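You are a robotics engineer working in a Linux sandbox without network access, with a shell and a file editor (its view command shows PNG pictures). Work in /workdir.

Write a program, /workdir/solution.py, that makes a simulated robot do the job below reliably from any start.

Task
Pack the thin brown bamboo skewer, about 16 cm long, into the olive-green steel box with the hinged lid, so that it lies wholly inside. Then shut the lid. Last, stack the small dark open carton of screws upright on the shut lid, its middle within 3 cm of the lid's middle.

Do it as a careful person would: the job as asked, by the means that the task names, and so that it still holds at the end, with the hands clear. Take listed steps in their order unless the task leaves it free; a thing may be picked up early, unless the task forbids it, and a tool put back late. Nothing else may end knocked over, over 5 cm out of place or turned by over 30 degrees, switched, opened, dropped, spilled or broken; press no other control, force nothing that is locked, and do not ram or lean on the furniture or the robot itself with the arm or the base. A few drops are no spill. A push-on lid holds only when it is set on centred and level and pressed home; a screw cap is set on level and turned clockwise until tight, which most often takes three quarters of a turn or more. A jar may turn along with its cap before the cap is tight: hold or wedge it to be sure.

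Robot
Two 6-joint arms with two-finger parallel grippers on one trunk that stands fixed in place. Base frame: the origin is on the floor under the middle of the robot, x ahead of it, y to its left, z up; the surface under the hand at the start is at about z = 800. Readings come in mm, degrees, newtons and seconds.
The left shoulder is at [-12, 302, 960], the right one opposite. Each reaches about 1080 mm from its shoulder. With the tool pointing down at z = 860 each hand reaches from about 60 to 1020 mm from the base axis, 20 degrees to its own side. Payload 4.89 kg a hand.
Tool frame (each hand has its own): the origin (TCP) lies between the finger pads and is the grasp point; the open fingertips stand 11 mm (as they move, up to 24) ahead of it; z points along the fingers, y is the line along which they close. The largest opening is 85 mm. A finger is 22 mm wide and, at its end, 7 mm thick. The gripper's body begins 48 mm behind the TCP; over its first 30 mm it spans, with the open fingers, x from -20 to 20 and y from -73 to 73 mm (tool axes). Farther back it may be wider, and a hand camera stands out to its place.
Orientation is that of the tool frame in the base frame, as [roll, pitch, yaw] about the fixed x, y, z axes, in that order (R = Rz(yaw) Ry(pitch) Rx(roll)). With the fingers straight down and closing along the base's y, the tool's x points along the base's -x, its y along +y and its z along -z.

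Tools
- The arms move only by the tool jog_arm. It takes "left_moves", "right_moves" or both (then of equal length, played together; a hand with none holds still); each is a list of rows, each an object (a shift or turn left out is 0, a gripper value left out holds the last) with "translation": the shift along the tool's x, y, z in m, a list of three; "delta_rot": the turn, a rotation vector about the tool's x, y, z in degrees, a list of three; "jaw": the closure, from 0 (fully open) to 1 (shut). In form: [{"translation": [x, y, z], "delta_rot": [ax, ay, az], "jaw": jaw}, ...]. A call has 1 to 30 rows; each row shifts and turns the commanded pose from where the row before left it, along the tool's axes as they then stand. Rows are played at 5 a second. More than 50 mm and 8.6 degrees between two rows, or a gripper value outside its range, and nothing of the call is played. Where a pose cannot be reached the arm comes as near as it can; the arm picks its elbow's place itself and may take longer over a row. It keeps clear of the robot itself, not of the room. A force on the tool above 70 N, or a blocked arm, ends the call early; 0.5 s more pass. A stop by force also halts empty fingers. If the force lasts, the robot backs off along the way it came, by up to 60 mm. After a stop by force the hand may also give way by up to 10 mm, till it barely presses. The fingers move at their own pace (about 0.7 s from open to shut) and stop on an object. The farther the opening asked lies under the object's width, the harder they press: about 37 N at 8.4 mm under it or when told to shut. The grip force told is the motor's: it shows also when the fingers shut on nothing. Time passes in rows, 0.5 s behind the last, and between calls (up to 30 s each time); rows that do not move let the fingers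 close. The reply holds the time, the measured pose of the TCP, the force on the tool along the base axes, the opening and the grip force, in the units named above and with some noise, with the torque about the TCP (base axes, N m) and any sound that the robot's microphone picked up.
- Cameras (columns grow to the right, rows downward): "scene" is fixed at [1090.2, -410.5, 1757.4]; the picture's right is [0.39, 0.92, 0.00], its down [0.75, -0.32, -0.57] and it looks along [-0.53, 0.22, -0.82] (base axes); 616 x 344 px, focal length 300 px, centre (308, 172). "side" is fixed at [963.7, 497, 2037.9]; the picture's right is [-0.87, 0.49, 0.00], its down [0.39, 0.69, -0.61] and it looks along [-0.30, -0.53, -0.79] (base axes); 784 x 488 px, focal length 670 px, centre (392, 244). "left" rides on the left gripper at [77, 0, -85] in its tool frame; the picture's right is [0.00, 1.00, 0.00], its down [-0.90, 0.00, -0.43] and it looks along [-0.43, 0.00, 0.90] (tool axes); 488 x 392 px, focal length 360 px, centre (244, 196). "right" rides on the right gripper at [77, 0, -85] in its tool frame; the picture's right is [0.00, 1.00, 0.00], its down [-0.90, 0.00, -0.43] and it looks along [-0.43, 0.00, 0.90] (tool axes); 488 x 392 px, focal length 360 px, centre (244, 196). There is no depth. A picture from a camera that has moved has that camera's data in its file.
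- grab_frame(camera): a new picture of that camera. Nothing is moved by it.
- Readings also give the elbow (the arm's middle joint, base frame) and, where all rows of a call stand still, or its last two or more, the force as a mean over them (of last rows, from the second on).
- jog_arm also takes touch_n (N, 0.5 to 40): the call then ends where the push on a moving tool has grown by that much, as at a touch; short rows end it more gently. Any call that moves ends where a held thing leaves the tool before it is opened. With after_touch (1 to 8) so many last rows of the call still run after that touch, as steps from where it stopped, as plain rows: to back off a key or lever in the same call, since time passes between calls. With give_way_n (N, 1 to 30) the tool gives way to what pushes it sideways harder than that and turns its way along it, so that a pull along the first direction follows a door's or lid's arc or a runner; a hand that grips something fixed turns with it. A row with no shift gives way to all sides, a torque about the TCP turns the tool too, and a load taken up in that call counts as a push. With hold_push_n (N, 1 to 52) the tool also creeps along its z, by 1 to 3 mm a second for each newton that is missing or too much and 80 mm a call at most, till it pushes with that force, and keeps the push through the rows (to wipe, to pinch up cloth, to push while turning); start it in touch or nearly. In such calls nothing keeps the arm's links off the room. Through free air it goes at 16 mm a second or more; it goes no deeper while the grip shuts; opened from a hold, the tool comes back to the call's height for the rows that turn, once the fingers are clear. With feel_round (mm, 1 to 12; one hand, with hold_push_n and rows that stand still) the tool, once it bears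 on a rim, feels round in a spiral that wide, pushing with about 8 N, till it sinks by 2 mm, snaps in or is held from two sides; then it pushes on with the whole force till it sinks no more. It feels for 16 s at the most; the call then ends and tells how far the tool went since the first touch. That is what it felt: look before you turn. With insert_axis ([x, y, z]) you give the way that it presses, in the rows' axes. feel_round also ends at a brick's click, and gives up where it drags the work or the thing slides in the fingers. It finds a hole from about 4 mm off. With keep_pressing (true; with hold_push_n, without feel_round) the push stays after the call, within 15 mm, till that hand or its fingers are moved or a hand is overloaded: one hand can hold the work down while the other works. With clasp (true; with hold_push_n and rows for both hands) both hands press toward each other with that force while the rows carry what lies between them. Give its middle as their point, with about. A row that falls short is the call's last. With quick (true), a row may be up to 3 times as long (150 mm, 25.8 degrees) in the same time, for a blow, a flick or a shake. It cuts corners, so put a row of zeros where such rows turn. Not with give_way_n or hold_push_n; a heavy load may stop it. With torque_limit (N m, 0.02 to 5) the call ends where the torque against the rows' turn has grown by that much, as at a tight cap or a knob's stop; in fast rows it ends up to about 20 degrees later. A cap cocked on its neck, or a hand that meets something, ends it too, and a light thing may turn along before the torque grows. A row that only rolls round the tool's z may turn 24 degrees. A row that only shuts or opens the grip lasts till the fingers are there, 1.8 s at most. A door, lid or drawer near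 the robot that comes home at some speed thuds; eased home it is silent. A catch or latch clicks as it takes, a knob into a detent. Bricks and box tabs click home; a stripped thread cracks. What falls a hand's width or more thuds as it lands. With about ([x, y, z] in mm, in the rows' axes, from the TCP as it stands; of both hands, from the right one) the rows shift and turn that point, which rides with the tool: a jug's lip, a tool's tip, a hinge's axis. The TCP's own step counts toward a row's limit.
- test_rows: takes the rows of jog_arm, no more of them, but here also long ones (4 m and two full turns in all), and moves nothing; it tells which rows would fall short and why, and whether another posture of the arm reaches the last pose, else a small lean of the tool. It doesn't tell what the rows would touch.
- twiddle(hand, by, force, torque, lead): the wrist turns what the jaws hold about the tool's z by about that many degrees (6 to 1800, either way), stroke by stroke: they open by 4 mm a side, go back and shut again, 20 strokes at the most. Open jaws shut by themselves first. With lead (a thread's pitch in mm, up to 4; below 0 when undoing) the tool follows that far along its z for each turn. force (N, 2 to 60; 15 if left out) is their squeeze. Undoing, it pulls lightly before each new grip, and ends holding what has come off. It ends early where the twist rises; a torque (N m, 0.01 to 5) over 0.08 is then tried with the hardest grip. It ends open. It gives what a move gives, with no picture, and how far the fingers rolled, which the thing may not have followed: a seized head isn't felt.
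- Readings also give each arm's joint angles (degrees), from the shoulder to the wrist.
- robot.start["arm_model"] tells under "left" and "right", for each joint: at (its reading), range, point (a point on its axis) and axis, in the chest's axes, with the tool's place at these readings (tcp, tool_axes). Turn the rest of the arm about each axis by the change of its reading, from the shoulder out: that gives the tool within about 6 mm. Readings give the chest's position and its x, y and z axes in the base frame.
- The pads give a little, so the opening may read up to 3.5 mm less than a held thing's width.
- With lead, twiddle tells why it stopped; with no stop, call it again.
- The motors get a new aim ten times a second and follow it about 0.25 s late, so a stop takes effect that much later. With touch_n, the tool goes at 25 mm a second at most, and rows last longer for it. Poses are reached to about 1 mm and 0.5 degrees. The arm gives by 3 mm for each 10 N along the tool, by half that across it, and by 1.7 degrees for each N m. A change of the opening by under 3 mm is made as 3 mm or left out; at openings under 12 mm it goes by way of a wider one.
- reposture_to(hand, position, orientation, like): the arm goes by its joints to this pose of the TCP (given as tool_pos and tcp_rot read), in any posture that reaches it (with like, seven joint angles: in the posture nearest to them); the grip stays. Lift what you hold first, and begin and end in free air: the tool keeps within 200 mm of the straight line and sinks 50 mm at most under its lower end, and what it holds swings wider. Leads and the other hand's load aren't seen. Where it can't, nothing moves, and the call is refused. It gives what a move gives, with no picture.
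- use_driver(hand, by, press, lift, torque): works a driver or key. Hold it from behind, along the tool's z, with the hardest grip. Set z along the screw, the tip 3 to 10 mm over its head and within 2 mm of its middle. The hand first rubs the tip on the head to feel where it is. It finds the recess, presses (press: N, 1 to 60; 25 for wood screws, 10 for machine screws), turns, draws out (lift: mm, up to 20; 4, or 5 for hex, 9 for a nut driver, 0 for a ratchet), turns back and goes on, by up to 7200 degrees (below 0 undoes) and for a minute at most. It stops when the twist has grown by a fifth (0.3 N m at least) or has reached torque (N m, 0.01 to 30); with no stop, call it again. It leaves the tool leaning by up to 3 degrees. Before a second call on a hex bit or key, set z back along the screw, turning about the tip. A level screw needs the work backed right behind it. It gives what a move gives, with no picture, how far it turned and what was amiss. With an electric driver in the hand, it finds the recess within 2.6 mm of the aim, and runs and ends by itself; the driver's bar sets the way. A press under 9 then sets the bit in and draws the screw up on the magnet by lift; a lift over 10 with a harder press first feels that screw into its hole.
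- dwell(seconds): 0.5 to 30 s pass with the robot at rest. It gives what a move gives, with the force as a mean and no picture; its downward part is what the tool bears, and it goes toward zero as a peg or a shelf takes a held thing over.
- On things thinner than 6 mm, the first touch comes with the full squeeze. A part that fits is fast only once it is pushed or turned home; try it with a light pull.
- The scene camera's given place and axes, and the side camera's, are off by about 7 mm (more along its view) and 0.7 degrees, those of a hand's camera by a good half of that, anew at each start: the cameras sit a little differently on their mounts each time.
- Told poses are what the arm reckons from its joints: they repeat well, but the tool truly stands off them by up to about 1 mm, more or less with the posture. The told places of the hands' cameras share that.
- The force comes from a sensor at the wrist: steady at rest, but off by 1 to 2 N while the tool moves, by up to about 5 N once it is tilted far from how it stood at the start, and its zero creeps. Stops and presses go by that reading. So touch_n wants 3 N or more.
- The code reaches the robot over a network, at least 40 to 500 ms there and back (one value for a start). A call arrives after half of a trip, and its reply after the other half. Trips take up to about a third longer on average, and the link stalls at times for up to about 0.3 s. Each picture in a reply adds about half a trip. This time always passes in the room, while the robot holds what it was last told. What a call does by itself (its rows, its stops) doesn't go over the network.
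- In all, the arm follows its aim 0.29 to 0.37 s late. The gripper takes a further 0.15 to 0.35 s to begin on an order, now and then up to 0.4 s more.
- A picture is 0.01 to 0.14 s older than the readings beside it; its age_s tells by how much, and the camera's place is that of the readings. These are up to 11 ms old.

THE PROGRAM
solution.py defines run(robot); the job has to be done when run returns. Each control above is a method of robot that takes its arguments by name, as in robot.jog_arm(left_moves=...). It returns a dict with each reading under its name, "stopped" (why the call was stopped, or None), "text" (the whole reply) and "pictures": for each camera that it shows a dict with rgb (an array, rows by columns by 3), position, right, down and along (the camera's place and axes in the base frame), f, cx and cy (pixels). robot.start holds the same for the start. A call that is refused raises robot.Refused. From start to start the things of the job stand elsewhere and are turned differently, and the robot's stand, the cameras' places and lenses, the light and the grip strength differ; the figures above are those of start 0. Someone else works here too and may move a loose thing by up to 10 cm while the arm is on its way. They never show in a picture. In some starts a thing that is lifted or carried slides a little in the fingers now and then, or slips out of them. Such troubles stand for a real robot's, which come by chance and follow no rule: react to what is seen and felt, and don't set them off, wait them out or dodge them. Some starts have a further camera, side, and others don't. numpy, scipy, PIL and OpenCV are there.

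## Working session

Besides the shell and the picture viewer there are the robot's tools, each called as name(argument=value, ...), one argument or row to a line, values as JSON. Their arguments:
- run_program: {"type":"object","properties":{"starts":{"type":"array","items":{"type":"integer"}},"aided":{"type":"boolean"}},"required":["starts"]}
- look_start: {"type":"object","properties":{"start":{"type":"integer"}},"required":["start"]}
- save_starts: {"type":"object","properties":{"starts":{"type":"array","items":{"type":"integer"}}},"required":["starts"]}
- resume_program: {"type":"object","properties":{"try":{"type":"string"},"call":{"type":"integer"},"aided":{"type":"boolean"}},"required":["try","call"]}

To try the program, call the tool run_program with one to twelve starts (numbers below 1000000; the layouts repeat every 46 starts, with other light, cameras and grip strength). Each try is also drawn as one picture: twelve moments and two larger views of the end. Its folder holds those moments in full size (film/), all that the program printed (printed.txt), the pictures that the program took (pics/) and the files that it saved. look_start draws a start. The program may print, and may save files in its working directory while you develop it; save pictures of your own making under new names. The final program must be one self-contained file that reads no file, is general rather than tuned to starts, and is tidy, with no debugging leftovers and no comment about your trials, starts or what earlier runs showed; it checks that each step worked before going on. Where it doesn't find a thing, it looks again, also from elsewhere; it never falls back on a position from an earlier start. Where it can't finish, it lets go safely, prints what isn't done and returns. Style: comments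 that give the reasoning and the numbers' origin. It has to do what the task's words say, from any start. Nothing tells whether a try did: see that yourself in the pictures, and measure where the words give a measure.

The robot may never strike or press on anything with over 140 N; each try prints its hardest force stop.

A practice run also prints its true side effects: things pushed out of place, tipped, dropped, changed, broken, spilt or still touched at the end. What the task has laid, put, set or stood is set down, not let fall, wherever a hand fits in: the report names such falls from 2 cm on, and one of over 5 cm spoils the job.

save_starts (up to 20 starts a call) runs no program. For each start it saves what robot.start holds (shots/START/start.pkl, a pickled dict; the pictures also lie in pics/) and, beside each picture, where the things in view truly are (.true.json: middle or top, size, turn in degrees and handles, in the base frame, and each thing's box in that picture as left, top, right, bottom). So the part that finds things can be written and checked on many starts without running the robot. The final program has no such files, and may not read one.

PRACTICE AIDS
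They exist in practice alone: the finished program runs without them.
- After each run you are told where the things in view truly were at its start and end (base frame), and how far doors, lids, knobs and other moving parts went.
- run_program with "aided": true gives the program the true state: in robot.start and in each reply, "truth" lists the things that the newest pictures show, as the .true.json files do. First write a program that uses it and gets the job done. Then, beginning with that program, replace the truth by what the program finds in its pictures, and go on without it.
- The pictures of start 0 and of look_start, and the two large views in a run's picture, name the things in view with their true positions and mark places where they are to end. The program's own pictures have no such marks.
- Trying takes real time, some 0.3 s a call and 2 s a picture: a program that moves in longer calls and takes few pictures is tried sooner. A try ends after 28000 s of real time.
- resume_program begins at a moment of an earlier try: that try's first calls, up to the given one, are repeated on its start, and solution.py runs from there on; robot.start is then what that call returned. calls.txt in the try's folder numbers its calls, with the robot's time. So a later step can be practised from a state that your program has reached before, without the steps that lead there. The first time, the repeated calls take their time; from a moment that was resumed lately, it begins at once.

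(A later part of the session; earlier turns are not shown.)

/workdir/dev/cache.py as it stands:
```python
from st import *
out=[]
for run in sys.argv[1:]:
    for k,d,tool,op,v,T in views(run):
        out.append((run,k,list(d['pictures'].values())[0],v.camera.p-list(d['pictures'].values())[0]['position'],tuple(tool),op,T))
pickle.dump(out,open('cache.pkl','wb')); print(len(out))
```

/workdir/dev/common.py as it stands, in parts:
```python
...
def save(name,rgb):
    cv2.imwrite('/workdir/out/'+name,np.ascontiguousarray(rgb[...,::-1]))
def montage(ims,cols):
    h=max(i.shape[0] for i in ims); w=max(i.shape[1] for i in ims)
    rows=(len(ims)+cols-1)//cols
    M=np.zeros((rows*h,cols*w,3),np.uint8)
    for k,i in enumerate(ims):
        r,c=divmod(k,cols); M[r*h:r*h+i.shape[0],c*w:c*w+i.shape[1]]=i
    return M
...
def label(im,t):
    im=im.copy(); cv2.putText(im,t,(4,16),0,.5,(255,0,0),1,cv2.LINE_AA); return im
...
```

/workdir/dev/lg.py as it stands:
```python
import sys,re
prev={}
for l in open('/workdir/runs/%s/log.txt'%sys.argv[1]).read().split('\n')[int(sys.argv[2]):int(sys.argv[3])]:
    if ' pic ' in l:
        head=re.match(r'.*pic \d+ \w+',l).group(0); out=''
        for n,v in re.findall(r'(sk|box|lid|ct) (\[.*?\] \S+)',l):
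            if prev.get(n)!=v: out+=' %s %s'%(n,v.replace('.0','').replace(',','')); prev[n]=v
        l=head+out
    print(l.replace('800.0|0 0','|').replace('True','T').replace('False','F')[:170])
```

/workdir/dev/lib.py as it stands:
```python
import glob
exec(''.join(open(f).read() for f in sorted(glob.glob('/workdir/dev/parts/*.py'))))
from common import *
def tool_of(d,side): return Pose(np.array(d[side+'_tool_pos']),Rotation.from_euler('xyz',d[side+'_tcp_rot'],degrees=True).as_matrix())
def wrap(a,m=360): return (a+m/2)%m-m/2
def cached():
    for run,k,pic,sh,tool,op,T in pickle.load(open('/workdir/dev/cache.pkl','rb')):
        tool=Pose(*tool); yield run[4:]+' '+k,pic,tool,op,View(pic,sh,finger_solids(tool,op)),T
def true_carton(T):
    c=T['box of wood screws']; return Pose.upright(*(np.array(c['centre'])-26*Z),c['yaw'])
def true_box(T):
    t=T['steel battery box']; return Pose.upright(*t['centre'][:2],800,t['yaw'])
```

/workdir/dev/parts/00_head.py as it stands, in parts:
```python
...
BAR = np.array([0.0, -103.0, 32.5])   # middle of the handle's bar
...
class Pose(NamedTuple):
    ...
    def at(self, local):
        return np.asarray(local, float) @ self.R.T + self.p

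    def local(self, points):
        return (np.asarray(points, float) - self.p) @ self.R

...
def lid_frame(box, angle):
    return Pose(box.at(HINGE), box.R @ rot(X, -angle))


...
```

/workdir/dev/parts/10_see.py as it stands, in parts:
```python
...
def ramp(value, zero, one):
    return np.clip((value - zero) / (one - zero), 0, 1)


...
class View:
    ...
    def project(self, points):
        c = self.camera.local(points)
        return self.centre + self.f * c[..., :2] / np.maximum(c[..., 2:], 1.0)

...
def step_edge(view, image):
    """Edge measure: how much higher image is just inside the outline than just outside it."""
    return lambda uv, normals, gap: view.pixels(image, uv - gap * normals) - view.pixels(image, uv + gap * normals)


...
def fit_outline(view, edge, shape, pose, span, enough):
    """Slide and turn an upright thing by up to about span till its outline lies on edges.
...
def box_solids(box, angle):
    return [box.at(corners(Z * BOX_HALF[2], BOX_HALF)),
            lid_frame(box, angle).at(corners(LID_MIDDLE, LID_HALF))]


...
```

run_program(
  starts=[21,22,23,24,25,26,27,29,30,31],
  aided=true,
)

```text
start 21: the program ran to its end; ended at 249 s after 120 calls; force stops 0; side effects: none; picture: runs/017_start21/film.png
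truly, at the start (base frame, mm): long bamboo skewer middle [946.0, -34.0, 802.0], turned -51.0 degrees; steel battery box middle [569.0, 176.0, 842.0], turned 88.0 degrees; battery box lid middle [486.0, 179.0, 949.0], turned to 105.0 degrees (shut 0.0, open 105.0); box of wood screws middle [515.0, -263.0, 826.0], turned -90.0 degrees; arming switch middle [729.0, 520.0, 840.0], slid to 0.0 (shut 0.0, open 10.0); pitch stick middle [773.0, 517.0, 851.0], turned to 0.0 degrees (shut -26.0, open 26.0); flight battery middle [735.0, 300.0, 814.0], turned -90.0 degrees; radio power switch middle [777.0, 565.0, 840.0], slid to 0.0 (shut 0.0, open 10.0); beeper switch middle [729.0, 610.0, 840.0], slid to 0.0 (shut 0.0, open 10.0); throttle stick middle [764.0, 603.0, 849.0], turned to -26.0 degrees (shut -26.0, open 26.0); radio transmitter middle [769.0, 560.0, 818.0], turned -90.0 degrees; red lead of the blue battery middle [746.0, 224.0, 804.0]; black lead of the blue battery middle [756.0, 225.0, 803.0]
truly, at the end (base frame, mm): long bamboo skewer middle [569.0, 172.0, 806.0], turned 87.0 degrees; steel battery box middle [570.0, 176.0, 842.0], turned 88.0 degrees; battery box lid middle [572.0, 176.0, 890.0], turned to -0.0 degrees (shut 0.0, open 105.0); box of wood screws middle [552.0, 177.0, 917.0], turned -92.0 degrees
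truly, parts that move: battery box lid turns from 0 (shut) to 105 (open) degrees: 105 at the start, -0 to 105 on the way, -0 at the end; arming switch slides from 0 (shut) to 10 (open) mm: 0 at the start, 0 to 0 on the way, 0 at the end; pitch stick turns from -26 (shut) to 26 (open) degrees: 0 at the start, 0 to 0 on the way, 0 at the end; radio power switch slides from 0 (shut) to 10 (open) mm: 0 at the start, 0 to 0 on the way, 0 at the end; beeper switch slides from 0 (shut) to 10 (open) mm: 0 at the start, 0 to 0 on the way, 0 at the end; throttle stick turns from -26 (shut) to 26 (open) degrees: -26 at the start, -26 to -26 on the way, -26 at the end; front left motor turns from 0 (shut) to 360 (open) degrees: -0 at the start, -0 to -0 on the way, -0 at the end; rear left motor turns from 0 (shut) to 360 (open) degrees: 0 at the start, 0 to 0 on the way, 0 at the end
Setback: the fingers missed the skewer.
Setback: what the hand held has slipped out.
Done: the skewer is packed, the lid shut and the carton stacked on it.

start 22: the program ran to its end; ended at 124 s after 61 calls; force stops 0; side effects: none; picture: runs/017_start22/film.png
truly, at the start (base frame, mm): long bamboo skewer middle [896.0, -34.0, 802.0], turned -51.0 degrees; steel battery box middle [491.0, 230.0, 842.0], turned -74.0 degrees; battery box lid middle [571.0, 252.0, 949.0], turned to 105.0 degrees (shut 0.0, open 105.0); box of wood screws middle [491.0, -143.0, 826.0], turned -90.0 degrees; flight battery middle [685.0, 300.0, 814.0], turned -90.0 degrees
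truly, at the end (base frame, mm): long bamboo skewer middle [485.0, 229.0, 806.0], turned 106.0 degrees; steel battery box middle [486.0, 230.0, 842.0], turned -75.0 degrees; battery box lid middle [484.0, 229.0, 890.0], turned to -0.0 degrees (shut 0.0, open 105.0); box of wood screws middle [503.0, 232.0, 917.0], turned 105.0 degrees
truly, parts that move: battery box lid turns from 0 (shut) to 105 (open) degrees: 105 at the start, -0 to 105 on the way, -0 at the end; arming switch slides from 0 (shut) to 10 (open) mm: 0 at the start, 0 to 0 on the way, 0 at the end; front left motor turns from 0 (shut) to 360 (open) degrees: -0 at the start, -0 to -0 on the way, -0 at the end; rear left motor turns from 0 (shut) to 360 (open) degrees: 0 at the start, 0 to 0 on the way, 0 at the end; flight camera turns from 0 (shut) to 50 (open) degrees: 17 at the start, 17 to 17 on the way, 17 at the end; pitch stick turns from -26 (shut) to 26 (open) degrees: 0 at the start, 0 to 0 on the way, 0 at the end; front right motor turns from 0 (shut) to 360 (open) degrees: -0 at the start, -0 to -0 on the way, -0 at the end; quadcopter battery connector turns from -10 (shut) to 60 (open) degrees: -0 at the start, -0 to -0 on the way, -0 at the end
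Done: the skewer is packed, the lid shut and the carton stacked on it.

start 23: the program ran to its end; ended at 241 s after 104 calls; force stops 0; side effects: none; picture: runs/017_start23/film.png
truly, at the start (base frame, mm): long bamboo skewer middle [896.0, -134.0, 802.0], turned -51.0 degrees; steel battery box middle [486.0, 340.0, 842.0], turned 14.0 degrees; battery box lid middle [465.0, 420.0, 949.0], turned to 105.0 degrees (shut 0.0, open 105.0); box of wood screws middle [451.0, -102.0, 826.0], turned -90.0 degrees
truly, at the end (base frame, mm): long bamboo skewer middle [489.0, 332.0, 806.0], turned -166.0 degrees; steel battery box middle [487.0, 332.0, 842.0], turned 15.0 degrees; battery box lid middle [488.0, 330.0, 890.0], turned to -0.0 degrees (shut 0.0, open 105.0); box of wood screws middle [482.0, 346.0, 917.0], turned 14.0 degrees; anticlockwise spare propeller middle [430.0, -560.0, 803.0], turned -96.0 degrees; clockwise spare propeller middle [490.0, -560.0, 803.0], turned -78.0 degrees; marker pen middle [430.0, 760.0, 809.0], turned -80.0 degrees
truly, parts that move: battery box lid turns from 0 (shut) to 105 (open) degrees: 105 at the start, -0 to 105 on the way, -0 at the end; arming switch slides from 0 (shut) to 10 (open) mm: 0 at the start, 0 to 0 on the way, 0 at the end; pitch stick turns from -26 (shut) to 26 (open) degrees: 0 at the start, 0 to 0 on the way, 0 at the end; beeper switch slides from 0 (shut) to 10 (open) mm: 0 at the start, 0 to 0 on the way, 0 at the end; radio power switch slides from 0 (shut) to 10 (open) mm: 0 at the start, 0 to 0 on the way, 0 at the end; throttle stick turns from -26 (shut) to 26 (open) degrees: -26 at the start, -26 to -26 on the way, -26 at the end; front left motor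 turns from 0 (shut) to 360 (open) degrees: -0 at the start, -0 to -0 on the way, -0 at the end; tape lock slides from 0 (shut) to 5 (open) mm: 0 at the start, 0 to 0 on the way, 0 at the end
Setback: what the hand held has slipped out.
Setback: what the hand held has slipped out.
Done: the skewer is packed, the lid shut and the carton stacked on it.

start 24: the program ran to its end; ended at 135 s after 77 calls; force stops 0; side effects: none; picture: runs/017_start24/film.png
truly, at the start (base frame, mm): long bamboo skewer middle [896.0, -34.0, 802.0], turned -51.0 degrees; steel battery box middle [560.0, 40.0, 842.0], turned 13.0 degrees; battery box lid middle [541.0, 121.0, 949.0], turned to 105.0 degrees (shut 0.0, open 105.0); box of wood screws middle [414.0, -209.0, 826.0], turned -90.0 degrees; flight battery middle [685.0, 300.0, 814.0], turned -90.0 degrees; blue battery plug middle [685.0, 171.0, 804.0], turned 0.0 degrees; red lead of the blue battery middle [696.0, 224.0, 804.0]; black lead of the blue battery middle [706.0, 225.0, 803.0]; flight battery middle [590.0, -460.0, 814.0], turned -90.0 degrees; clockwise spare propeller middle [490.0, -460.0, 803.0], turned -78.0 degrees; anticlockwise spare propeller middle [430.0, -460.0, 803.0], turned -96.0 degrees
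truly, at the end (base frame, mm): long bamboo skewer middle [563.0, 36.0, 806.0], turned -165.0 degrees; steel battery box middle [563.0, 36.0, 842.0], turned 14.0 degrees; battery box lid middle [563.0, 34.0, 890.0], turned to -0.0 degrees (shut 0.0, open 105.0); box of wood screws middle [562.0, 53.0, 917.0], turned -166.0 degrees
truly, parts that move: battery box lid turns from 0 (shut) to 105 (open) degrees: 105 at the start, -0 to 105 on the way, -0 at the end; front left motor turns from 0 (shut) to 360 (open) degrees: -0 at the start, -0 to -0 on the way, -0 at the end; rear left motor turns from 0 (shut) to 360 (open) degrees: 0 at the start, 0 to 0 on the way, 0 at the end; flight camera turns from 0 (shut) to 50 (open) degrees: 17 at the start, 17 to 17 on the way, 17 at the end; pitch stick turns from -26 (shut) to 26 (open) degrees: 0 at the start, 0 to 0 on the way, 0 at the end
Done: the skewer is packed, the lid shut and the carton stacked on it.

start 25: the program ran to its end; ended at 133 s after 67 calls; force stops 0; side effects: none; picture: runs/017_start25/film.png
truly, at the start (base frame, mm): long bamboo skewer middle [896.0, -134.0, 802.0], turned -51.0 degrees; steel battery box middle [508.0, 37.0, 842.0], turned 87.0 degrees; battery box lid middle [425.0, 41.0, 949.0], turned to 105.0 degrees (shut 0.0, open 105.0); box of wood screws middle [501.0, -289.0, 826.0], turned -90.0 degrees
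truly, at the end (base frame, mm): long bamboo skewer middle [476.0, 37.0, 806.0], turned 87.0 degrees; steel battery box middle [503.0, 37.0, 842.0], turned 88.0 degrees; battery box lid middle [506.0, 37.0, 890.0], turned to -0.0 degrees (shut 0.0, open 105.0); box of wood screws middle [484.0, 38.0, 917.0], turned -92.0 degrees; anticlockwise spare propeller middle [430.0, -560.0, 803.0], turned -96.0 degrees; clockwise spare propeller middle [490.0, -560.0, 803.0], turned -78.0 degrees; marker pen middle [430.0, 760.0, 809.0], turned -80.0 degrees
truly, parts that move: battery box lid turns from 0 (shut) to 105 (open) degrees: 105 at the start, -0 to 105 on the way, -0 at the end; front left motor turns from 0 (shut) to 360 (open) degrees: -0 at the start, -0 to -0 on the way, -0 at the end; tape lock slides from 0 (shut) to 5 (open) mm: 0 at the start, 0 to 0 on the way, 0 at the end; flight camera turns from 0 (shut) to 50 (open) degrees: 17 at the start, 17 to 17 on the way, 17 at the end
Done: the skewer is packed, the lid shut and the carton stacked on it.

start 26: the program ran to its end; ended at 166 s after 78 calls; force stops 0; side effects: none; picture: runs/017_start26/film.png
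truly, at the start (base frame, mm): long bamboo skewer middle [846.0, -34.0, 802.0], turned -51.0 degrees; steel battery box middle [460.0, 185.0, 842.0], turned 122.0 degrees; battery box lid middle [390.0, 140.0, 949.0], turned to 105.0 degrees (shut 0.0, open 105.0); box of wood screws middle [441.0, -219.0, 826.0], turned -90.0 degrees; flight battery middle [635.0, 300.0, 814.0], turned -90.0 degrees; red lead of the blue battery middle [646.0, 225.0, 804.0]; black lead of the blue battery middle [656.0, 225.0, 803.0]; flight battery middle [540.0, -460.0, 814.0], turned -90.0 degrees; blue battery plug middle [635.0, 171.0, 804.0], turned 0.0 degrees; arming switch middle [629.0, 520.0, 840.0], slid to 0.0 (shut 0.0, open 10.0); pitch stick middle [673.0, 517.0, 851.0], turned to 0.0 degrees (shut -26.0, open 26.0); clockwise spare propeller middle [440.0, -460.0, 803.0], turned -78.0 degrees; flight battery middle [640.0, -460.0, 814.0], turned -90.0 degrees; anticlockwise spare propeller middle [380.0, -460.0, 803.0], turned -96.0 degrees; flight camera middle [818.0, 307.0, 842.0], turned to 17.0 degrees (shut 0.0, open 50.0); front left propeller middle [809.0, 207.0, 835.0], turned -90.0 degrees
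truly, at the end (base frame, mm): long bamboo skewer middle [461.0, 185.0, 806.0], turned 121.0 degrees; steel battery box middle [463.0, 185.0, 842.0], turned 122.0 degrees; battery box lid middle [465.0, 186.0, 890.0], turned to -0.0 degrees (shut 0.0, open 105.0); box of wood screws middle [448.0, 176.0, 917.0], turned -59.0 degrees; purple battery plug middle [540.0, -589.0, 804.0], turned 0.0 degrees
truly, parts that move: battery box lid turns from 0 (shut) to 105 (open) degrees: 105 at the start, -0 to 105 on the way, -0 at the end; arming switch slides from 0 (shut) to 10 (open) mm: 0 at the start, 0 to 0 on the way, 0 at the end; pitch stick turns from -26 (shut) to 26 (open) degrees: 0 at the start, 0 to 0 on the way, 0 at the end; flight camera turns from 0 (shut) to 50 (open) degrees: 17 at the start, 17 to 17 on the way, 17 at the end; front left motor turns from 0 (shut) to 360 (open) degrees: -0 at the start, -0 to -0 on the way, -0 at the end; tape lock slides from 0 (shut) to 5 (open) mm: 0 at the start, 0 to 0 on the way, 0 at the end; radio power switch slides from 0 (shut) to 10 (open) mm: 0 at the start, 0 to 0 on the way, 0 at the end; beeper switch slides from 0 (shut) to 10 (open) mm: 0 at the start, 0 to 0 on the way, 0 at the end
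Done: the skewer is packed, the lid shut and the carton stacked on it.

start 27: the program ran to its end; ended at 217 s after 98 calls; force stops 0; side effects: none; picture: runs/017_start27/film.png
truly, at the start (base frame, mm): long bamboo skewer middle [946.0, -134.0, 802.0], turned -51.0 degrees; steel battery box middle [531.0, 433.0, 842.0], turned 128.0 degrees; battery box lid middle [465.0, 382.0, 949.0], turned to 105.0 degrees (shut 0.0, open 105.0); box of wood screws middle [661.0, -182.0, 826.0], turned -90.0 degrees
truly, at the end (base frame, mm): long bamboo skewer middle [534.0, 439.0, 806.0], turned -50.0 degrees; steel battery box middle [533.0, 435.0, 842.0], turned 129.0 degrees; battery box lid middle [535.0, 437.0, 890.0], turned to -0.0 degrees (shut 0.0, open 105.0); box of wood screws middle [520.0, 426.0, 917.0], turned -53.0 degrees; anticlockwise spare propeller middle [480.0, -560.0, 803.0], turned -96.0 degrees
truly, parts that move: battery box lid turns from 0 (shut) to 105 (open) degrees: 105 at the start, -0 to 105 on the way, -0 at the end; arming switch slides from 0 (shut) to 10 (open) mm: 0 at the start, 0 to 0 on the way, 0 at the end; beeper switch slides from 0 (shut) to 10 (open) mm: 0 at the start, 0 to 0 on the way, 0 at the end; pitch stick turns from -26 (shut) to 26 (open) degrees: 0 at the start, 0 to 0 on the way, 0 at the end; throttle stick turns from -26 (shut) to 26 (open) degrees: -26 at the start, -26 to -26 on the way, -26 at the end; radio power switch slides from 0 (shut) to 10 (open) mm: 0 at the start, 0 to 0 on the way, 0 at the end; front left motor turns from 0 (shut) to 360 (open) degrees: -0 at the start, -0 to -0 on the way, -0 at the end; rear left motor turns from 0 (shut) to 360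 (open) degrees: 0 at the start, 0 to 0 on the way, 0 at the end
Setback: a finger met the lid or its handle.
Done: the skewer is packed, the lid shut and the carton stacked on it.

start 29: the program ran to its end; ended at 176 s after 70 calls; force stops 0; side effects: none; picture: runs/017_start29/film.png
truly, at the start (base frame, mm): long bamboo skewer middle [896.0, -84.0, 802.0], turned -51.0 degrees; steel battery box middle [514.0, 222.0, 842.0], turned 57.0 degrees; battery box lid middle [444.0, 267.0, 949.0], turned to 105.0 degrees (shut 0.0, open 105.0); box of wood screws middle [439.0, -316.0, 826.0], turned -90.0 degrees
truly, at the end (base frame, mm): long bamboo skewer middle [516.0, 221.0, 806.0], turned 59.0 degrees; steel battery box middle [516.0, 220.0, 842.0], turned 57.0 degrees; battery box lid middle [518.0, 219.0, 890.0], turned to -0.0 degrees (shut 0.0, open 105.0); box of wood screws middle [504.0, 231.0, 917.0], turned -122.0 degrees; anticlockwise spare propeller middle [430.0, -510.0, 803.0], turned -96.0 degrees; clockwise spare propeller middle [490.0, -510.0, 803.0], turned -78.0 degrees
truly, parts that move: battery box lid turns from 0 (shut) to 105 (open) degrees: 105 at the start, -0 to 105 on the way, -0 at the end; arming switch slides from 0 (shut) to 10 (open) mm: 0 at the start, 0 to 0 on the way, 0 at the end; pitch stick turns from -26 (shut) to 26 (open) degrees: 0 at the start, 0 to 0 on the way, 0 at the end; front left motor turns from 0 (shut) to 360 (open) degrees: -0 at the start, -0 to -0 on the way, -0 at the end; flight camera turns from 0 (shut) to 50 (open) degrees: 17 at the start, 17 to 17 on the way, 17 at the end; front right motor turns from 0 (shut) to 360 (open) degrees: -0 at the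 start, -0 to -0 on the way, -0 at the end; quadcopter battery connector turns from -10 (shut) to 60 (open) degrees: -0 at the start, -0 to -0 on the way, -0 at the end
Done: the skewer is packed, the lid shut and the carton stacked on it.

start 30: the program ran to its end; ended at 191 s after 73 calls; force stops 0; side effects: none; picture: runs/017_start30/film.png
truly, at the start (base frame, mm): long bamboo skewer middle [896.0, -34.0, 802.0], turned -51.0 degrees; steel battery box middle [527.0, 434.0, 842.0], turned -10.0 degrees; battery box lid middle [542.0, 516.0, 949.0], turned to 105.0 degrees (shut 0.0, open 105.0); box of wood screws middle [495.0, -47.0, 826.0], turned -90.0 degrees; beeper switch middle [679.0, 610.0, 840.0], slid to 0.0 (shut 0.0, open 10.0); arming switch middle [679.0, 520.0, 840.0], slid to 0.0 (shut 0.0, open 10.0); throttle stick middle [714.0, 603.0, 849.0], turned to -26.0 degrees (shut -26.0, open 26.0); pitch stick middle [723.0, 517.0, 851.0], turned to 0.0 degrees (shut -26.0, open 26.0); radio power switch middle [727.0, 565.0, 840.0], slid to 0.0 (shut 0.0, open 10.0)
truly, at the end (base frame, mm): long bamboo skewer middle [529.0, 431.0, 806.0], turned 170.0 degrees; steel battery box middle [527.0, 431.0, 842.0], turned -10.0 degrees; battery box lid middle [526.0, 429.0, 890.0], turned to -0.0 degrees (shut 0.0, open 105.0); box of wood screws middle [532.0, 448.0, 917.0], turned 169.0 degrees
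truly, parts that move: battery box lid turns from 0 (shut) to 105 (open) degrees: 105 at the start, -0 to 105 on the way, -0 at the end; beeper switch slides from 0 (shut) to 10 (open) mm: 0 at the start, 0 to 0 on the way, 0 at the end; arming switch slides from 0 (shut) to 10 (open) mm: 0 at the start, 0 to 0 on the way, 0 at the end; throttle stick turns from -26 (shut) to 26 (open) degrees: -26 at the start, -26 to -26 on the way, -26 at the end; pitch stick turns from -26 (shut) to 26 (open) degrees: 0 at the start, 0 to 0 on the way, 0 at the end; radio power switch slides from 0 (shut) to 10 (open) mm: 0 at the start, 0 to 0 on the way, 0 at the end; front left motor turns from 0 (shut) to 360 (open) degrees: -0 at the start, -0 to -0 on the way, -0 at the end; flight camera turns from 0 (shut) to 50 (open) degrees: 17 at the start, 17 to 17 on the way, 17 at the end
Setback: a finger met the lid or its handle.
Done: the skewer is packed, the lid shut and the carton stacked on it.

start 31: the program ran to its end; ended at 170 s after 85 calls; force stops 0; side effects: none; picture: runs/017_start31/film.png
truly, at the start (base frame, mm): long bamboo skewer middle [846.0, -84.0, 802.0], turned -51.0 degrees; steel battery box middle [460.0, 68.0, 842.0], turned -103.0 degrees; battery box lid middle [541.0, 49.0, 949.0], turned to 105.0 degrees (shut 0.0, open 105.0); box of wood screws middle [404.0, -175.0, 826.0], turned -90.0 degrees
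truly, at the end (base frame, mm): long bamboo skewer middle [459.0, 70.0, 806.0], turned 76.0 degrees; steel battery box middle [459.0, 71.0, 842.0], turned -104.0 degrees; battery box lid middle [457.0, 72.0, 890.0], turned to -0.0 degrees (shut 0.0, open 105.0); box of wood screws middle [475.0, 66.0, 917.0], turned -105.0 degrees; anticlockwise spare propeller middle [380.0, -510.0, 803.0], turned -96.0 degrees; clockwise spare propeller middle [440.0, -510.0, 803.0], turned -78.0 degrees; purple battery plug middle [540.0, -639.0, 804.0], turned 0.0 degrees
truly, parts that move: battery box lid turns from 0 (shut) to 105 (open) degrees: 105 at the start, -0 to 105 on the way, -0 at the end; front left motor turns from 0 (shut) to 360 (open) degrees: -0 at the start, -0 to -0 on the way, -0 at the end; rear left motor turns from 0 (shut) to 360 (open) degrees: 0 at the start, 0 to 0 on the way, 0 at the end; flight camera turns from 0 (shut) to 50 (open) degrees: 17 at the start, 17 to 17 on the way, 17 at the end; arming switch slides from 0 (shut) to 10 (open) mm: 0 at the start, 0 to 0 on the way, 0 at the end
Setback: a finger met the lid or its handle.
Setback: what the hand held has slipped out.
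Done: the skewer is packed, the lid shut and the carton stacked on it.
```

```bash
cd /workdir/dev; python3 sm.py 017; for s in 27 30 31; do echo == $s; grep -A12 'swing' ../runs/017_start$s/log.txt | cut -c1-200 | head -22; done; echo; python3 lg.py 017_start21 0 32;  python3 lg.py 017_start23 0 60
```

```text
017_start21 sk [-4.  1.] ct [ 0. 18.] d=20 z=917 pics 22 relay  box 0.97 last 1.0 248.5 cpu 7.87
      100.6    !! [] stopped in row 5 (left hand): the held thing left the tool; the commanded pose is now the measured one
017_start22 sk [ 1. -1.] ct [ 2. 17.] d=19 z=917 pics 12   box 0.67 last 0.97 124.3 cpu 4.23
017_start23 sk [ 2. -1.] ct [-1. 15.] d=17 z=917 pics 18   box 0.76 last 0.97 241.3 cpu 6.71
      39.4    !! [] stopped in row 5 (right hand): the held thing left the tool; the commanded pose is now the measured one
      78.3    !! [heard: thud] stopped in row 20 (right hand): the held thing left the tool; the commanded pose is now the measured one
017_start24 sk [0. 0.] ct [ 3. 17.] d=19 z=917 pics 13   box 0.74 last 0.97 134.5 cpu 3.92
017_start25 sk [-1. 27.] ct [ 0. 19.] d=22 z=917 pics 12   box 0.97 last 0.94 133.3 cpu 4.19
017_start26 sk [1. 2.] ct [ 0. 17.] d=20 z=917 pics 18   box 1.0 last 0.81 166.0 cpu 5.10
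017_start27 sk [ 2. -3.] ct [ 1. 16.] d=19 z=917 pics 17 relay  box 0.68 last 0.97 216.9 cpu 7.18
017_start29 sk [1. 1.] ct [ 3. 16.] d=18 z=917 pics 12   box 0.94 last 1.0 175.7 cpu 4.81
017_start30 sk [2. 0.] ct [ 2. 18.] d=20 z=917 pics 14   box 0.94 last 0.94 190.8 cpu 5.13
017_start31 sk [1. 0.] ct [ 1. 17.] d=19 z=917 pics 17   box 0.95 last 0.97 170.2 cpu 6.49
      115.9    !! [] stopped in row 6 (left hand): the held thing left the tool; the commanded pose is now the measured one
== 27
122.5 swing left [1 30 0 0]
125.4   pic 9 left sk [532.0, 438.0, 806.0] -51.0 box [532.0, 434.0, 842.0] 128.0 lid [466.0, 383.0, 949.0] 105.0 ct [661.0, -182.0, 826.0] -90.0
125.4 refit (534.2 435.3 800.0|0 0 128.2) 0.99 101.00
125.4    test every row is in reach
135.9   pic 10 left sk [533.0, 438.0, 806.0] -50.0 box [532.0, 434.0, 842.0] 128.0 lid [468.0, 384.0, 949.0] 103.2 ct [661.0, -182.0, 826.0] -90.0
135.9 box (531.6 432.6 800.0|0 0 128.1) 0.68 105.00
135.9 swing left [-1 30 0 0]
140.2   pic 11 left sk [533.0, 438.0, 806.0] -50.0 box [532.0, 434.0, 842.0] 128.0 lid [468.0, 384.0, 949.0] 103.2 ct [661.0, -182.0, 826.0] -90.0
140.2 refit (535.1 430.7 800.0|0 0 128.2) 0.89 105.00
140.2    test every row is in reach
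146.0 width 8.10 [ 3.1 -0.9 -0.3]
158.5 swung (567.1 456.0 929.9|180 -0 -51.8) (566.5 455.4 932.5|180 0 -51.8) [0.6 0.8 1. ]
170.4   pic 12 left sk [534.0, 439.0, 806.0] -50.0 box [533.0, 435.0, 842.0] 128.0 lid [535.0, 437.0, 890.0] -0.0 ct [661.0, -182.0, 826.0] -90.0
170.4 box (535.8 436.1 800.0|0 0 128.6) 0.94 0.00
175.9   pic 13 left sk [534.0, 439.0, 806.0] -50.0 box [533.0, 435.0, 842.0] 128.0 lid [535.0, 437.0, 890.0] -0.0 ct [661.0, -182.0, 826.0] -90.0
175.9 carton (661.1 -183.2 800.0|0 0 90.3) 0.93
175.9 take left (661.1 -183.2 830.0|180 0 90.3) (0.0 0.0 30.0|180 0 0.0)
181.6   pic 14 left sk [534.0, 439.0, 806.0] -50.0 box [533.0, 435.0, 842.0] 128.0 lid [535.0, 437.0, 890.0] -0.0 ct [661.0, -182.0, 826.0] -90.0
181.6 last (660.2 -182.8 800.0|0 0 90.2) 0.97
== 30
70.7 swing left [1 30 0 0]
74.4   pic 6 left sk [529.0, 433.0, 806.0] 170.0 box [527.0, 434.0, 842.0] -10.0 lid [542.0, 516.0, 949.0] 105.0 ct [495.0, -47.0, 826.0] -90.0
74.4 refit (530.8 432.8 800.0|0 0 -10.1) 0.89 97.00
74.4    test every row is in reach
91.8   pic 7 left sk [529.0, 433.0, 806.0] 170.0 box [527.0, 434.0, 842.0] -10.0 lid [542.0, 516.0, 949.0] 104.7 ct [495.0, -47.0, 826.0] -90.0
91.8 box (527.4 434.5 800.0|0 0 -10.2) 0.98 105.00
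91.8 swing left [-1 30 0 0]
97.0   pic 8 left sk [529.0, 433.0, 806.0] 170.0 box [527.0, 434.0, 842.0] -10.0 lid [542.0, 516.0, 949.0] 104.7 ct [495.0, -47.0, 826.0] -90.0
97.0 refit (525.0 433.5 800.0|0 0 -10.3) 0.71 105.00
97.0    test every row is in reach
104.8 width 8.20 [ 0.1 -0.1  0.3]
118.1 swung (517.7 393.3 930.1|180 -0 169.5) (517.8 394.2 932.5|-180 0 169.7) [ 0.2 -0.9  1.4]
126.5   pic 9 left sk [529.0, 431.0, 806.0] 170.0 box [527.0, 432.0, 842.0] -10.0 lid [527.0, 429.0, 890.0] -0.0 ct [495.0, -47.0, 826.0] -90.0
126.5 box (527.8 430.9 800.0|0 0 -10.3) 1.00 0.00
132.1   pic 10 left sk [529.0, 431.0, 806.0] 170.0 box [527.0, 432.0, 842.0] -10.0 lid [527.0, 429.0, 890.0] -0.0 ct [495.0, -47.0, 826.0] -90.0
132.1 carton (494.7 -47.9 800.0|0 0 90.3) 0.96
132.1 take left (494.7 -47.9 830.0|180 0 90.3) (0.0 0.0 30.0|180 0 0.0)
141.3   pic 11 left sk [529.0, 431.0, 806.0] 170.0 box [527.0, 432.0, 842.0] -10.0 lid [527.0, 429.0, 890.0] -0.0 ct [495.0, -47.0, 826.0] -90.0
141.3 last (495.0 -46.8 800.0|0 0 90.1) 0.94
== 31
50.9 swing left [1 30 0 0]
53.8   pic 6 left sk [459.0, 67.0, 806.0] 77.0 box [460.0, 68.0, 842.0] -103.0 lid [541.0, 49.0, 949.0] 105.0 ct [404.0, -175.0, 826.0] -90.0
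53.8 refit (456.4 66.7 800.0|0 0 -103.4) 0.96 97.00
53.8    test every row is in reach
68.0   pic 7 left sk [459.0, 67.0, 806.0] 77.0 box [460.0, 68.0, 842.0] -103.0 lid [541.0, 49.0, 949.0] 105.0 ct [404.0, -175.0, 826.0] -90.0
68.0 box (459.0 67.8 800.0|0 0 -103.3) 1.00 105.00
68.0 swing left [-1 30 0 0]
72.2   pic 8 left sk [459.0, 67.0, 806.0] 77.0 box [460.0, 68.0, 842.0] -103.0 lid [541.0, 49.0, 949.0] 105.0 ct [404.0, -175.0, 826.0] -90.0
72.2 refit (460.2 69.4 800.0|0 0 -104.3) 0.97 105.00
72.2    test every row is in reach
77.6 width 7.60 [-2.9 -0.8  1.7]
89.8 swung (419.9 79.7 928.2|180 0 75.8) (421.5 79.2 932.5|180 0 75.7) [ 0.2 -0.1 -0.4]
97.0   pic 9 left sk [459.0, 70.0, 806.0] 76.0 box [459.0, 71.0, 842.0] -104.0 lid [457.0, 72.0, 890.0] -0.0 ct [404.0, -175.0, 826.0] -90.0
97.0 box (458.8 72.6 800.0|0 0 -104.3) 0.96 0.00
100.4   pic 10 left sk [459.0, 70.0, 806.0] 76.0 box [459.0, 71.0, 842.0] -104.0 lid [457.0, 72.0, 890.0] -0.0 ct [404.0, -175.0, 826.0] -90.0
100.4 carton (403.7 -174.8 800.0|0 0 90.0) 0.79
100.4 take left (403.7 -174.8 830.0|180 0 90.0) (0.0 0.0 30.0|180 0 0.0)
105.7   pic 11 left sk [459.0, 70.0, 806.0] 76.0 box [459.0, 71.0, 842.0] -104.0 lid [457.0, 72.0, 890.0] -0.0 ct [404.0, -175.0, 826.0] -90.0
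105.7 last (403.4 -175.7 800.0|0 0 89.7) 0.97

6.4   pic 0 left sk [946 -34 802] -51 box [569 176 842] 88 lid [486 179 949] 105 ct [515 -263 826] -90
6.4 box (570.6 175.5 | 88.0) 1.00 105.00
9.8   pic 1 left
9.8 sticks [[(953.1 -38.1 | -50.5) 144 [T T]]]
12.5   pic 2 left
12.5 relay (600.0 -80.0 | 0.0)
12.5 take left (917.9 4.7 826.4|180 -18 -50.5) (-55.5 0.0 26.4|180 -18 0.0)
20.6   pic 3 left
20.6 last [[(942.5 -28.7 | -50.6) 136.00 [T F]]]
28.0 width 4.10
43.4 touch (655.8 -80.6 826.1|-180 -18 179.9) (655.5 -80.0 826.4|180 -18 180.0)
51.0   pic 4 left sk [602 -81 802] -180
51.0 sticks [[(600.8 -81.3 | 0.2) 146 [T T]]]
51.0 take left (657.8 -81.1 824.8|180 0 0.2) (57.0 0.0 24.8|180 0 0.0)
59.1   pic 5 left
59.1 last [[(602.6 -80.9 | 0.1) 146.00 [F T]]]
67.2 width 0.00
75.9   pic 6 left sk [606 -141 802] -176
75.9 box (568.5 174.6 | 87.8) 1.00 105.00
79.9   pic 7 left
79.9 sticks [[(603.6 -141.5 | 4.0) 145 [T T]]]
79.9 take left (660.5 -137.5 824.8|180 0 4.0) (57.0 0.0 24.8|180 0 0.0)
88.0   pic 8 left
88.0 last [[(605.7 -140.2 | 4.0) 147.00 [F T]]]
97.8 width 4.10
100.6    !! [] stopped in row 5 (left hand): the held thing left the tool; the commanded pose is now the measured one
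111.0   pic 9 left sk [607 -141 802] -176
111.0 box (570.6 176.6 | 88.1) 0.97 105.00
116.9   pic 10 left
116.9 sticks [[(601.0 -142.4 | 4.1) 146 [F T]]]
125.9   pic 11 left
125.9 sticks [[(603.4 -139.7 | 4.0) 146 [T T]] [(546.4 -259.7 | 88.9) 88 [F T]] [(468.7 -253.4 | 88.6) 66 [T T]]]
7.4   pic 0 left sk [896 -134 802] -51 box [486 340 842] 14 lid [465 420 949] 105 ct [451 -102 826] -90
7.4 box (485.2 337.2 | 14.1) 0.99 105.00
12.5   pic 1 left
12.5 sticks [[(897.0 -140.1 | -50.9) 146 [T T]]]
12.5 take right (933.0 -184.3 824.8|180 0 -50.9) (57.0 0.0 24.8|180 0 0.0)
26.3   pic 2 right
26.3 last [[(899.1 -137.2 | -50.7) 150.00 [F T]]]
36.1 width 4.10
39.4    !! [] stopped in row 5 (right hand): the held thing left the tool; the commanded pose is now the measured one
46.4   pic 3 right sk [890 -137 802] -51
46.4 box (489.9 339.2 | 14.2) 1.00 105.00
55.4   pic 4 right
55.4 sticks [[(892.5 -137.1 | -51.0) 146 [T T]]]
55.4 take right (856.6 -92.8 824.8|180 0 129.0) (57.0 0.0 24.8|180 0 0.0)
60.4   pic 5 right
60.4 last [[(892.1 -137.1 | -50.8) 154.00 [T F]]]
69.4 width 4.10
78.3    !! [heard: thud] stopped in row 20 (right hand): the held thing left the tool; the commanded pose is now the measured one
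89.2   pic 6 left sk [470 91 802] -2
89.2 box (483.0 340.2 | 13.8) 0.76 105.00
97.4   pic 7 left
97.4 sticks [[(476.2 90.3 | -2.4) 147 [T T]]]
97.4 take left (533.1 87.9 824.8|180 0 -2.4) (57.0 0.0 24.8|180 0 0.0)
110.6   pic 8 left
110.6 last [[(477.6 91.2 | -2.6) 137.00 [F T]]]
119.1 width 4.10
131.4   pic 9 left sk [445 330 1042] -166
131.4 refit (486.4 337.5 | 14.1) 0.95 105.00
143.5 touch (431.6 324.6 829.4|-180 0 -166.0) (431.1 323.6 828.8|180 0 -165.9)
157.1   pic 10 left sk [488 339 806] -166 box [486 339 842] 15 lid [465 419 949] 105
157.1 sticks [[(483.0 339.4 | 14.1) 154 [T T]]]
159.0   pic 11 left
159.0 box (483.9 340.5 | 14.1) 0.89 105.00
159.0 swing left [-1 30 0 0]
165.9   pic 12 left
165.9 refit (485.7 333.2 | 14.6) 0.91 105.00
165.9    test every row is in reach
172.3 width 8.00 [-1.3  1.4  0.9]
185.3 swung (496.2 293.3 930.0|180 -0 -165.3) (495.7 294.4 932.5|-180 0 -165.4) [-0.8 -1.   5.6]
191.4   pic 13 left sk [489 332 806] -166 box [487 332 842] 15 lid [488 330 890] -0
191.4 box (486.1 329.8 | 15.2) 0.87 0.00
196.1   pic 14 left
196.1 carton (449.1 -104.3 | 90.2) 0.96
196.1 take left (449.1 -104.3 830.0|180 0 90.2) (0.0 0.0 30.0|180 0 0.0)
201.8   pic 15 left
201.8 last (448.7 -102.8 | 89.6) 0.97
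210.1 width 72.10
218.3   pic 16 left ct [447 337 1011] 15
218.3 refit (487.1 330.4 | 14.4) 0.78 0.00
232.6 touch (483.0 346.3 933.9|180 0 -165.7) (482.8 346.9 921.0|180 0 -165.6)
238.2   pic 17 left ct [482 346 917] 14
238.2 carton (482.3 343.2 891.0|0 0 -165.7) 0.80
238.2 refit (485.8 331.2 | 15.0) 0.99 0.00
241.3 cpu 6.71
```

```bash
cd /workdir/dev; python3 cache.py $(ls ../runs | grep -E '^(015|016|017)'); cat > e19.py <<'EOF'
from lib import *
import sys
ims=[]
def edge_of(v): return step_edge(v, 0.6 * v.olive + 0.8 * np.clip(1 - v.light, 0, 0.7))
for name,pic,tool,op,v,T in cached():
    box=true_box(T); ang=T['battery box lid']['now']
    if not (15<op<25 and ang>50): continue
    out=name.ljust(18)+'%5.1f'%ang
    bar=lid_frame(box,ang).at(BAR)
    for a in (105,101,97):
        shape=lambda p:box_solids(p,a)
        f,found,loc=fit_outline(v,edge_of(v),shape,box,10,.5)
        e=np.abs(loc[:,0])>99.9; s=ramp(found,.06,.2)
        out+=' | %.2f(%d) %.2f %s'%(s[e].mean() if e.any() else 0,e.sum(),s[~e].mean(),tool.local(lid_frame(f,a).at(BAR)).round(0)-tool.local(bar).round(0))
        if a==105 and min(s[e].mean(),s[~e].mean())<.85:
            im=pic['rgb'].copy()
            for uv,s in zip(v.project(f.at(loc)),found): cv2.circle(im,tuple(np.int32(uv+.5)),1,(0,255,255) if s>.13 else (255,0,0),-1)
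            for uv in v.project(lid_frame(box,ang).at(BAR+np.outer(np.linspace(-48,48,9),X))): cv2.circle(im,tuple(np.int32(uv+.5)),2,(0,0,255),-1)
            ims+= [label(im,name)]
    print(out)
save('m.png',montage(ims[:8],4))
EOF
python3 e19.py
```

```text
434
start10 g10_left  105.0 | 0.77(16) 1.00 [-5.  2.  1.] | 0.74(14) 0.99 [-5.  9.  0.] | 0.61(11) 0.97 [-5. 16. -1.]
start15 g14_left  105.0 | 0.85(15) 1.00 [ 4. -2.  1.] | 0.78(12) 0.99 [ 4. -9.  1.] | 0.72(9) 0.97 [  6. -16.   1.]
start28 g08_left  105.0 | 1.00(27) 0.93 [0. 0. 0.] | 0.88(25) 0.84 [0. 8. 0.] | 0.58(24) 0.83 [-1. 15.  0.]
start40 g40_left  105.0 | 1.00(36) 0.99 [-5. -2. -1.] | 0.50(36) 0.85 [ -1. -10.   1.] | 0.38(35) 0.84 [ -3. -16.  -1.]
start44 g11_right 105.0 | 0.93(19) 1.00 [0. 2. 1.] | 0.85(15) 0.88 [1. 9. 1.] | 0.85(13) 0.54 [-1. 17.  2.]
start5 g06_left   105.0 | 0.89(16) 1.00 [2. 0. 0.] | 0.86(13) 0.98 [2. 8. 0.] | 0.78(9) 0.96 [ 4. 15.  1.]
start6 g10_left   105.0 | 0.84(29) 1.00 [ 0. -1. -1.] | 0.66(27) 0.92 [ 0.  7. -1.] | 0.52(25) 0.91 [-1. 14.  0.]
start7 g13_left   105.0 | 0.64(20) 0.97 [-1.  2.  1.] | 0.64(16) 0.93 [1. 9. 1.] | 0.85(13) 0.55 [ 1. 17.  2.]
start11 g06_right 105.0 | 0.67(10) 0.97 [ 4. -1.  0.] | 0.59(8) 0.95 [ 4. -8.  0.] | 0.67(6) 0.55 [  4. -17.   1.]
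start13 g06_left  105.0 | 0.96(8) 0.99 [0. 0. 0.] | 0.96(8) 0.98 [0. 8. 0.] | 0.77(8) 0.80 [ 6. 13. -1.]
start14 g06_left  105.0 | 0.91(11) 0.98 [3. 1. 0.] | 0.89(9) 0.97 [4. 8. 0.] | 0.88(8) 0.95 [ 6. 15.  0.]
start17 g06_left  105.0 | 0.98(16) 0.95 [5. 5. 3.] | 0.94(11) 0.80 [ 2. 12.  3.] | 0.91(10) 0.61 [ 0. 20.  4.]
start18 g06_left  105.0 | 0.88(14) 0.96 [4. 1. 1.] | 0.84(11) 0.93 [4. 9. 1.] | 0.77(9) 0.90 [ 1. 15.  1.]
start19 g15_left  105.0 | 1.00(30) 1.00 [-1. -2.  1.] | 0.76(27) 0.92 [ -1. -10.   1.] | 0.54(25) 0.94 [ -1. -17.   1.]
start40 g06_left  105.0 | 1.00(37) 0.99 [-4. -4.  0.] | 0.50(35) 0.79 [ -1. -12.   2.] | 0.40(34) 0.58 [ -1. -19.   3.]
start7 g09_left   105.0 | 0.60(18) 0.97 [0. 3. 1.] | 0.61(14) 0.93 [ 0. 10.  1.] | 0.73(11) 0.81 [-1. 16.  1.]
start21 g16_left  105.0 | 0.86(14) 1.00 [ 0. -1.  0.] | 0.83(12) 0.99 [0. 7. 0.] | 0.75(8) 0.97 [ 1. 15.  0.]
start22 g06_left  105.0 | 0.98(10) 0.96 [4. 3. 2.] | 0.98(8) 0.95 [ 4. 11.  2.] | 0.63(3) 0.95 [-1. 17.  2.]
start23 g12_left  105.0 | 0.92(14) 0.95 [ 1. -5.  3.] | 0.88(10) 0.93 [  1. -13.   3.] | 0.88(9) 0.54 [  2. -20.   3.]
start24 g07_left  105.0 | 0.88(16) 1.00 [1. 2. 0.] | 0.83(12) 0.97 [1. 9. 0.] | 0.78(9) 0.95 [ 0. 15.  0.]
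start25 g06_right 105.0 | 1.00(8) 1.00 [ 7. -4. -3.] | 1.00(5) 0.99 [ 6.  3. -3.] | 0.75(4) 0.59 [ 5. 12. -1.]
start26 g12_right 105.0 | 0.89(9) 0.99 [3. 1. 0.] | 0.86(7) 0.99 [2. 9. 1.] | 0.80(5) 0.62 [ 3. 16.  1.]
start27 g09_left  105.0 | 0.80(9) 1.00 [1. 3. 1.] | 0.74(7) 0.99 [ 1. 10.  1.] | 0.53(4) 0.98 [ 2. 17.  1.]
start27 g11_left  103.2 | 0.89(13) 0.98 [5. 3. 0.] | 0.94(9) 0.98 [ 5. -4.  0.] | 0.09(6) 0.96 [  1. -11.   0.]
start29 g06_left  105.0 | 1.00(26) 1.00 [-2. -3.  1.] | 0.83(24) 0.91 [-2. -9.  1.] | 0.59(22) 0.94 [ -2. -17.   1.]
start30 g06_left  105.0 | 0.51(16) 0.95 [-3.  0.  0.] | 0.64(13) 0.93 [4. 8. 0.] | 0.89(9) 0.93 [ 4. 16.  1.]
start30 g08_left  104.7 | 0.71(17) 0.92 [1. 0. 0.] | 0.67(12) 0.94 [ 2. -8.  0.] | 0.61(10) 0.52 [  1. -16.   1.]
start31 g06_left  105.0 | 0.69(8) 1.00 [-1.  3.  2.] | 0.69(8) 0.99 [-1. 10.  1.] | 0.63(5) 0.96 [ 3. 18.  2.]
start31 g08_left  105.0 | 1.00(5) 0.98 [-1. -1.  0.] | 1.00(5) 1.00 [-2. -8.  0.] | 0.50(2) 0.96 [ -2. -16.   1.]
```

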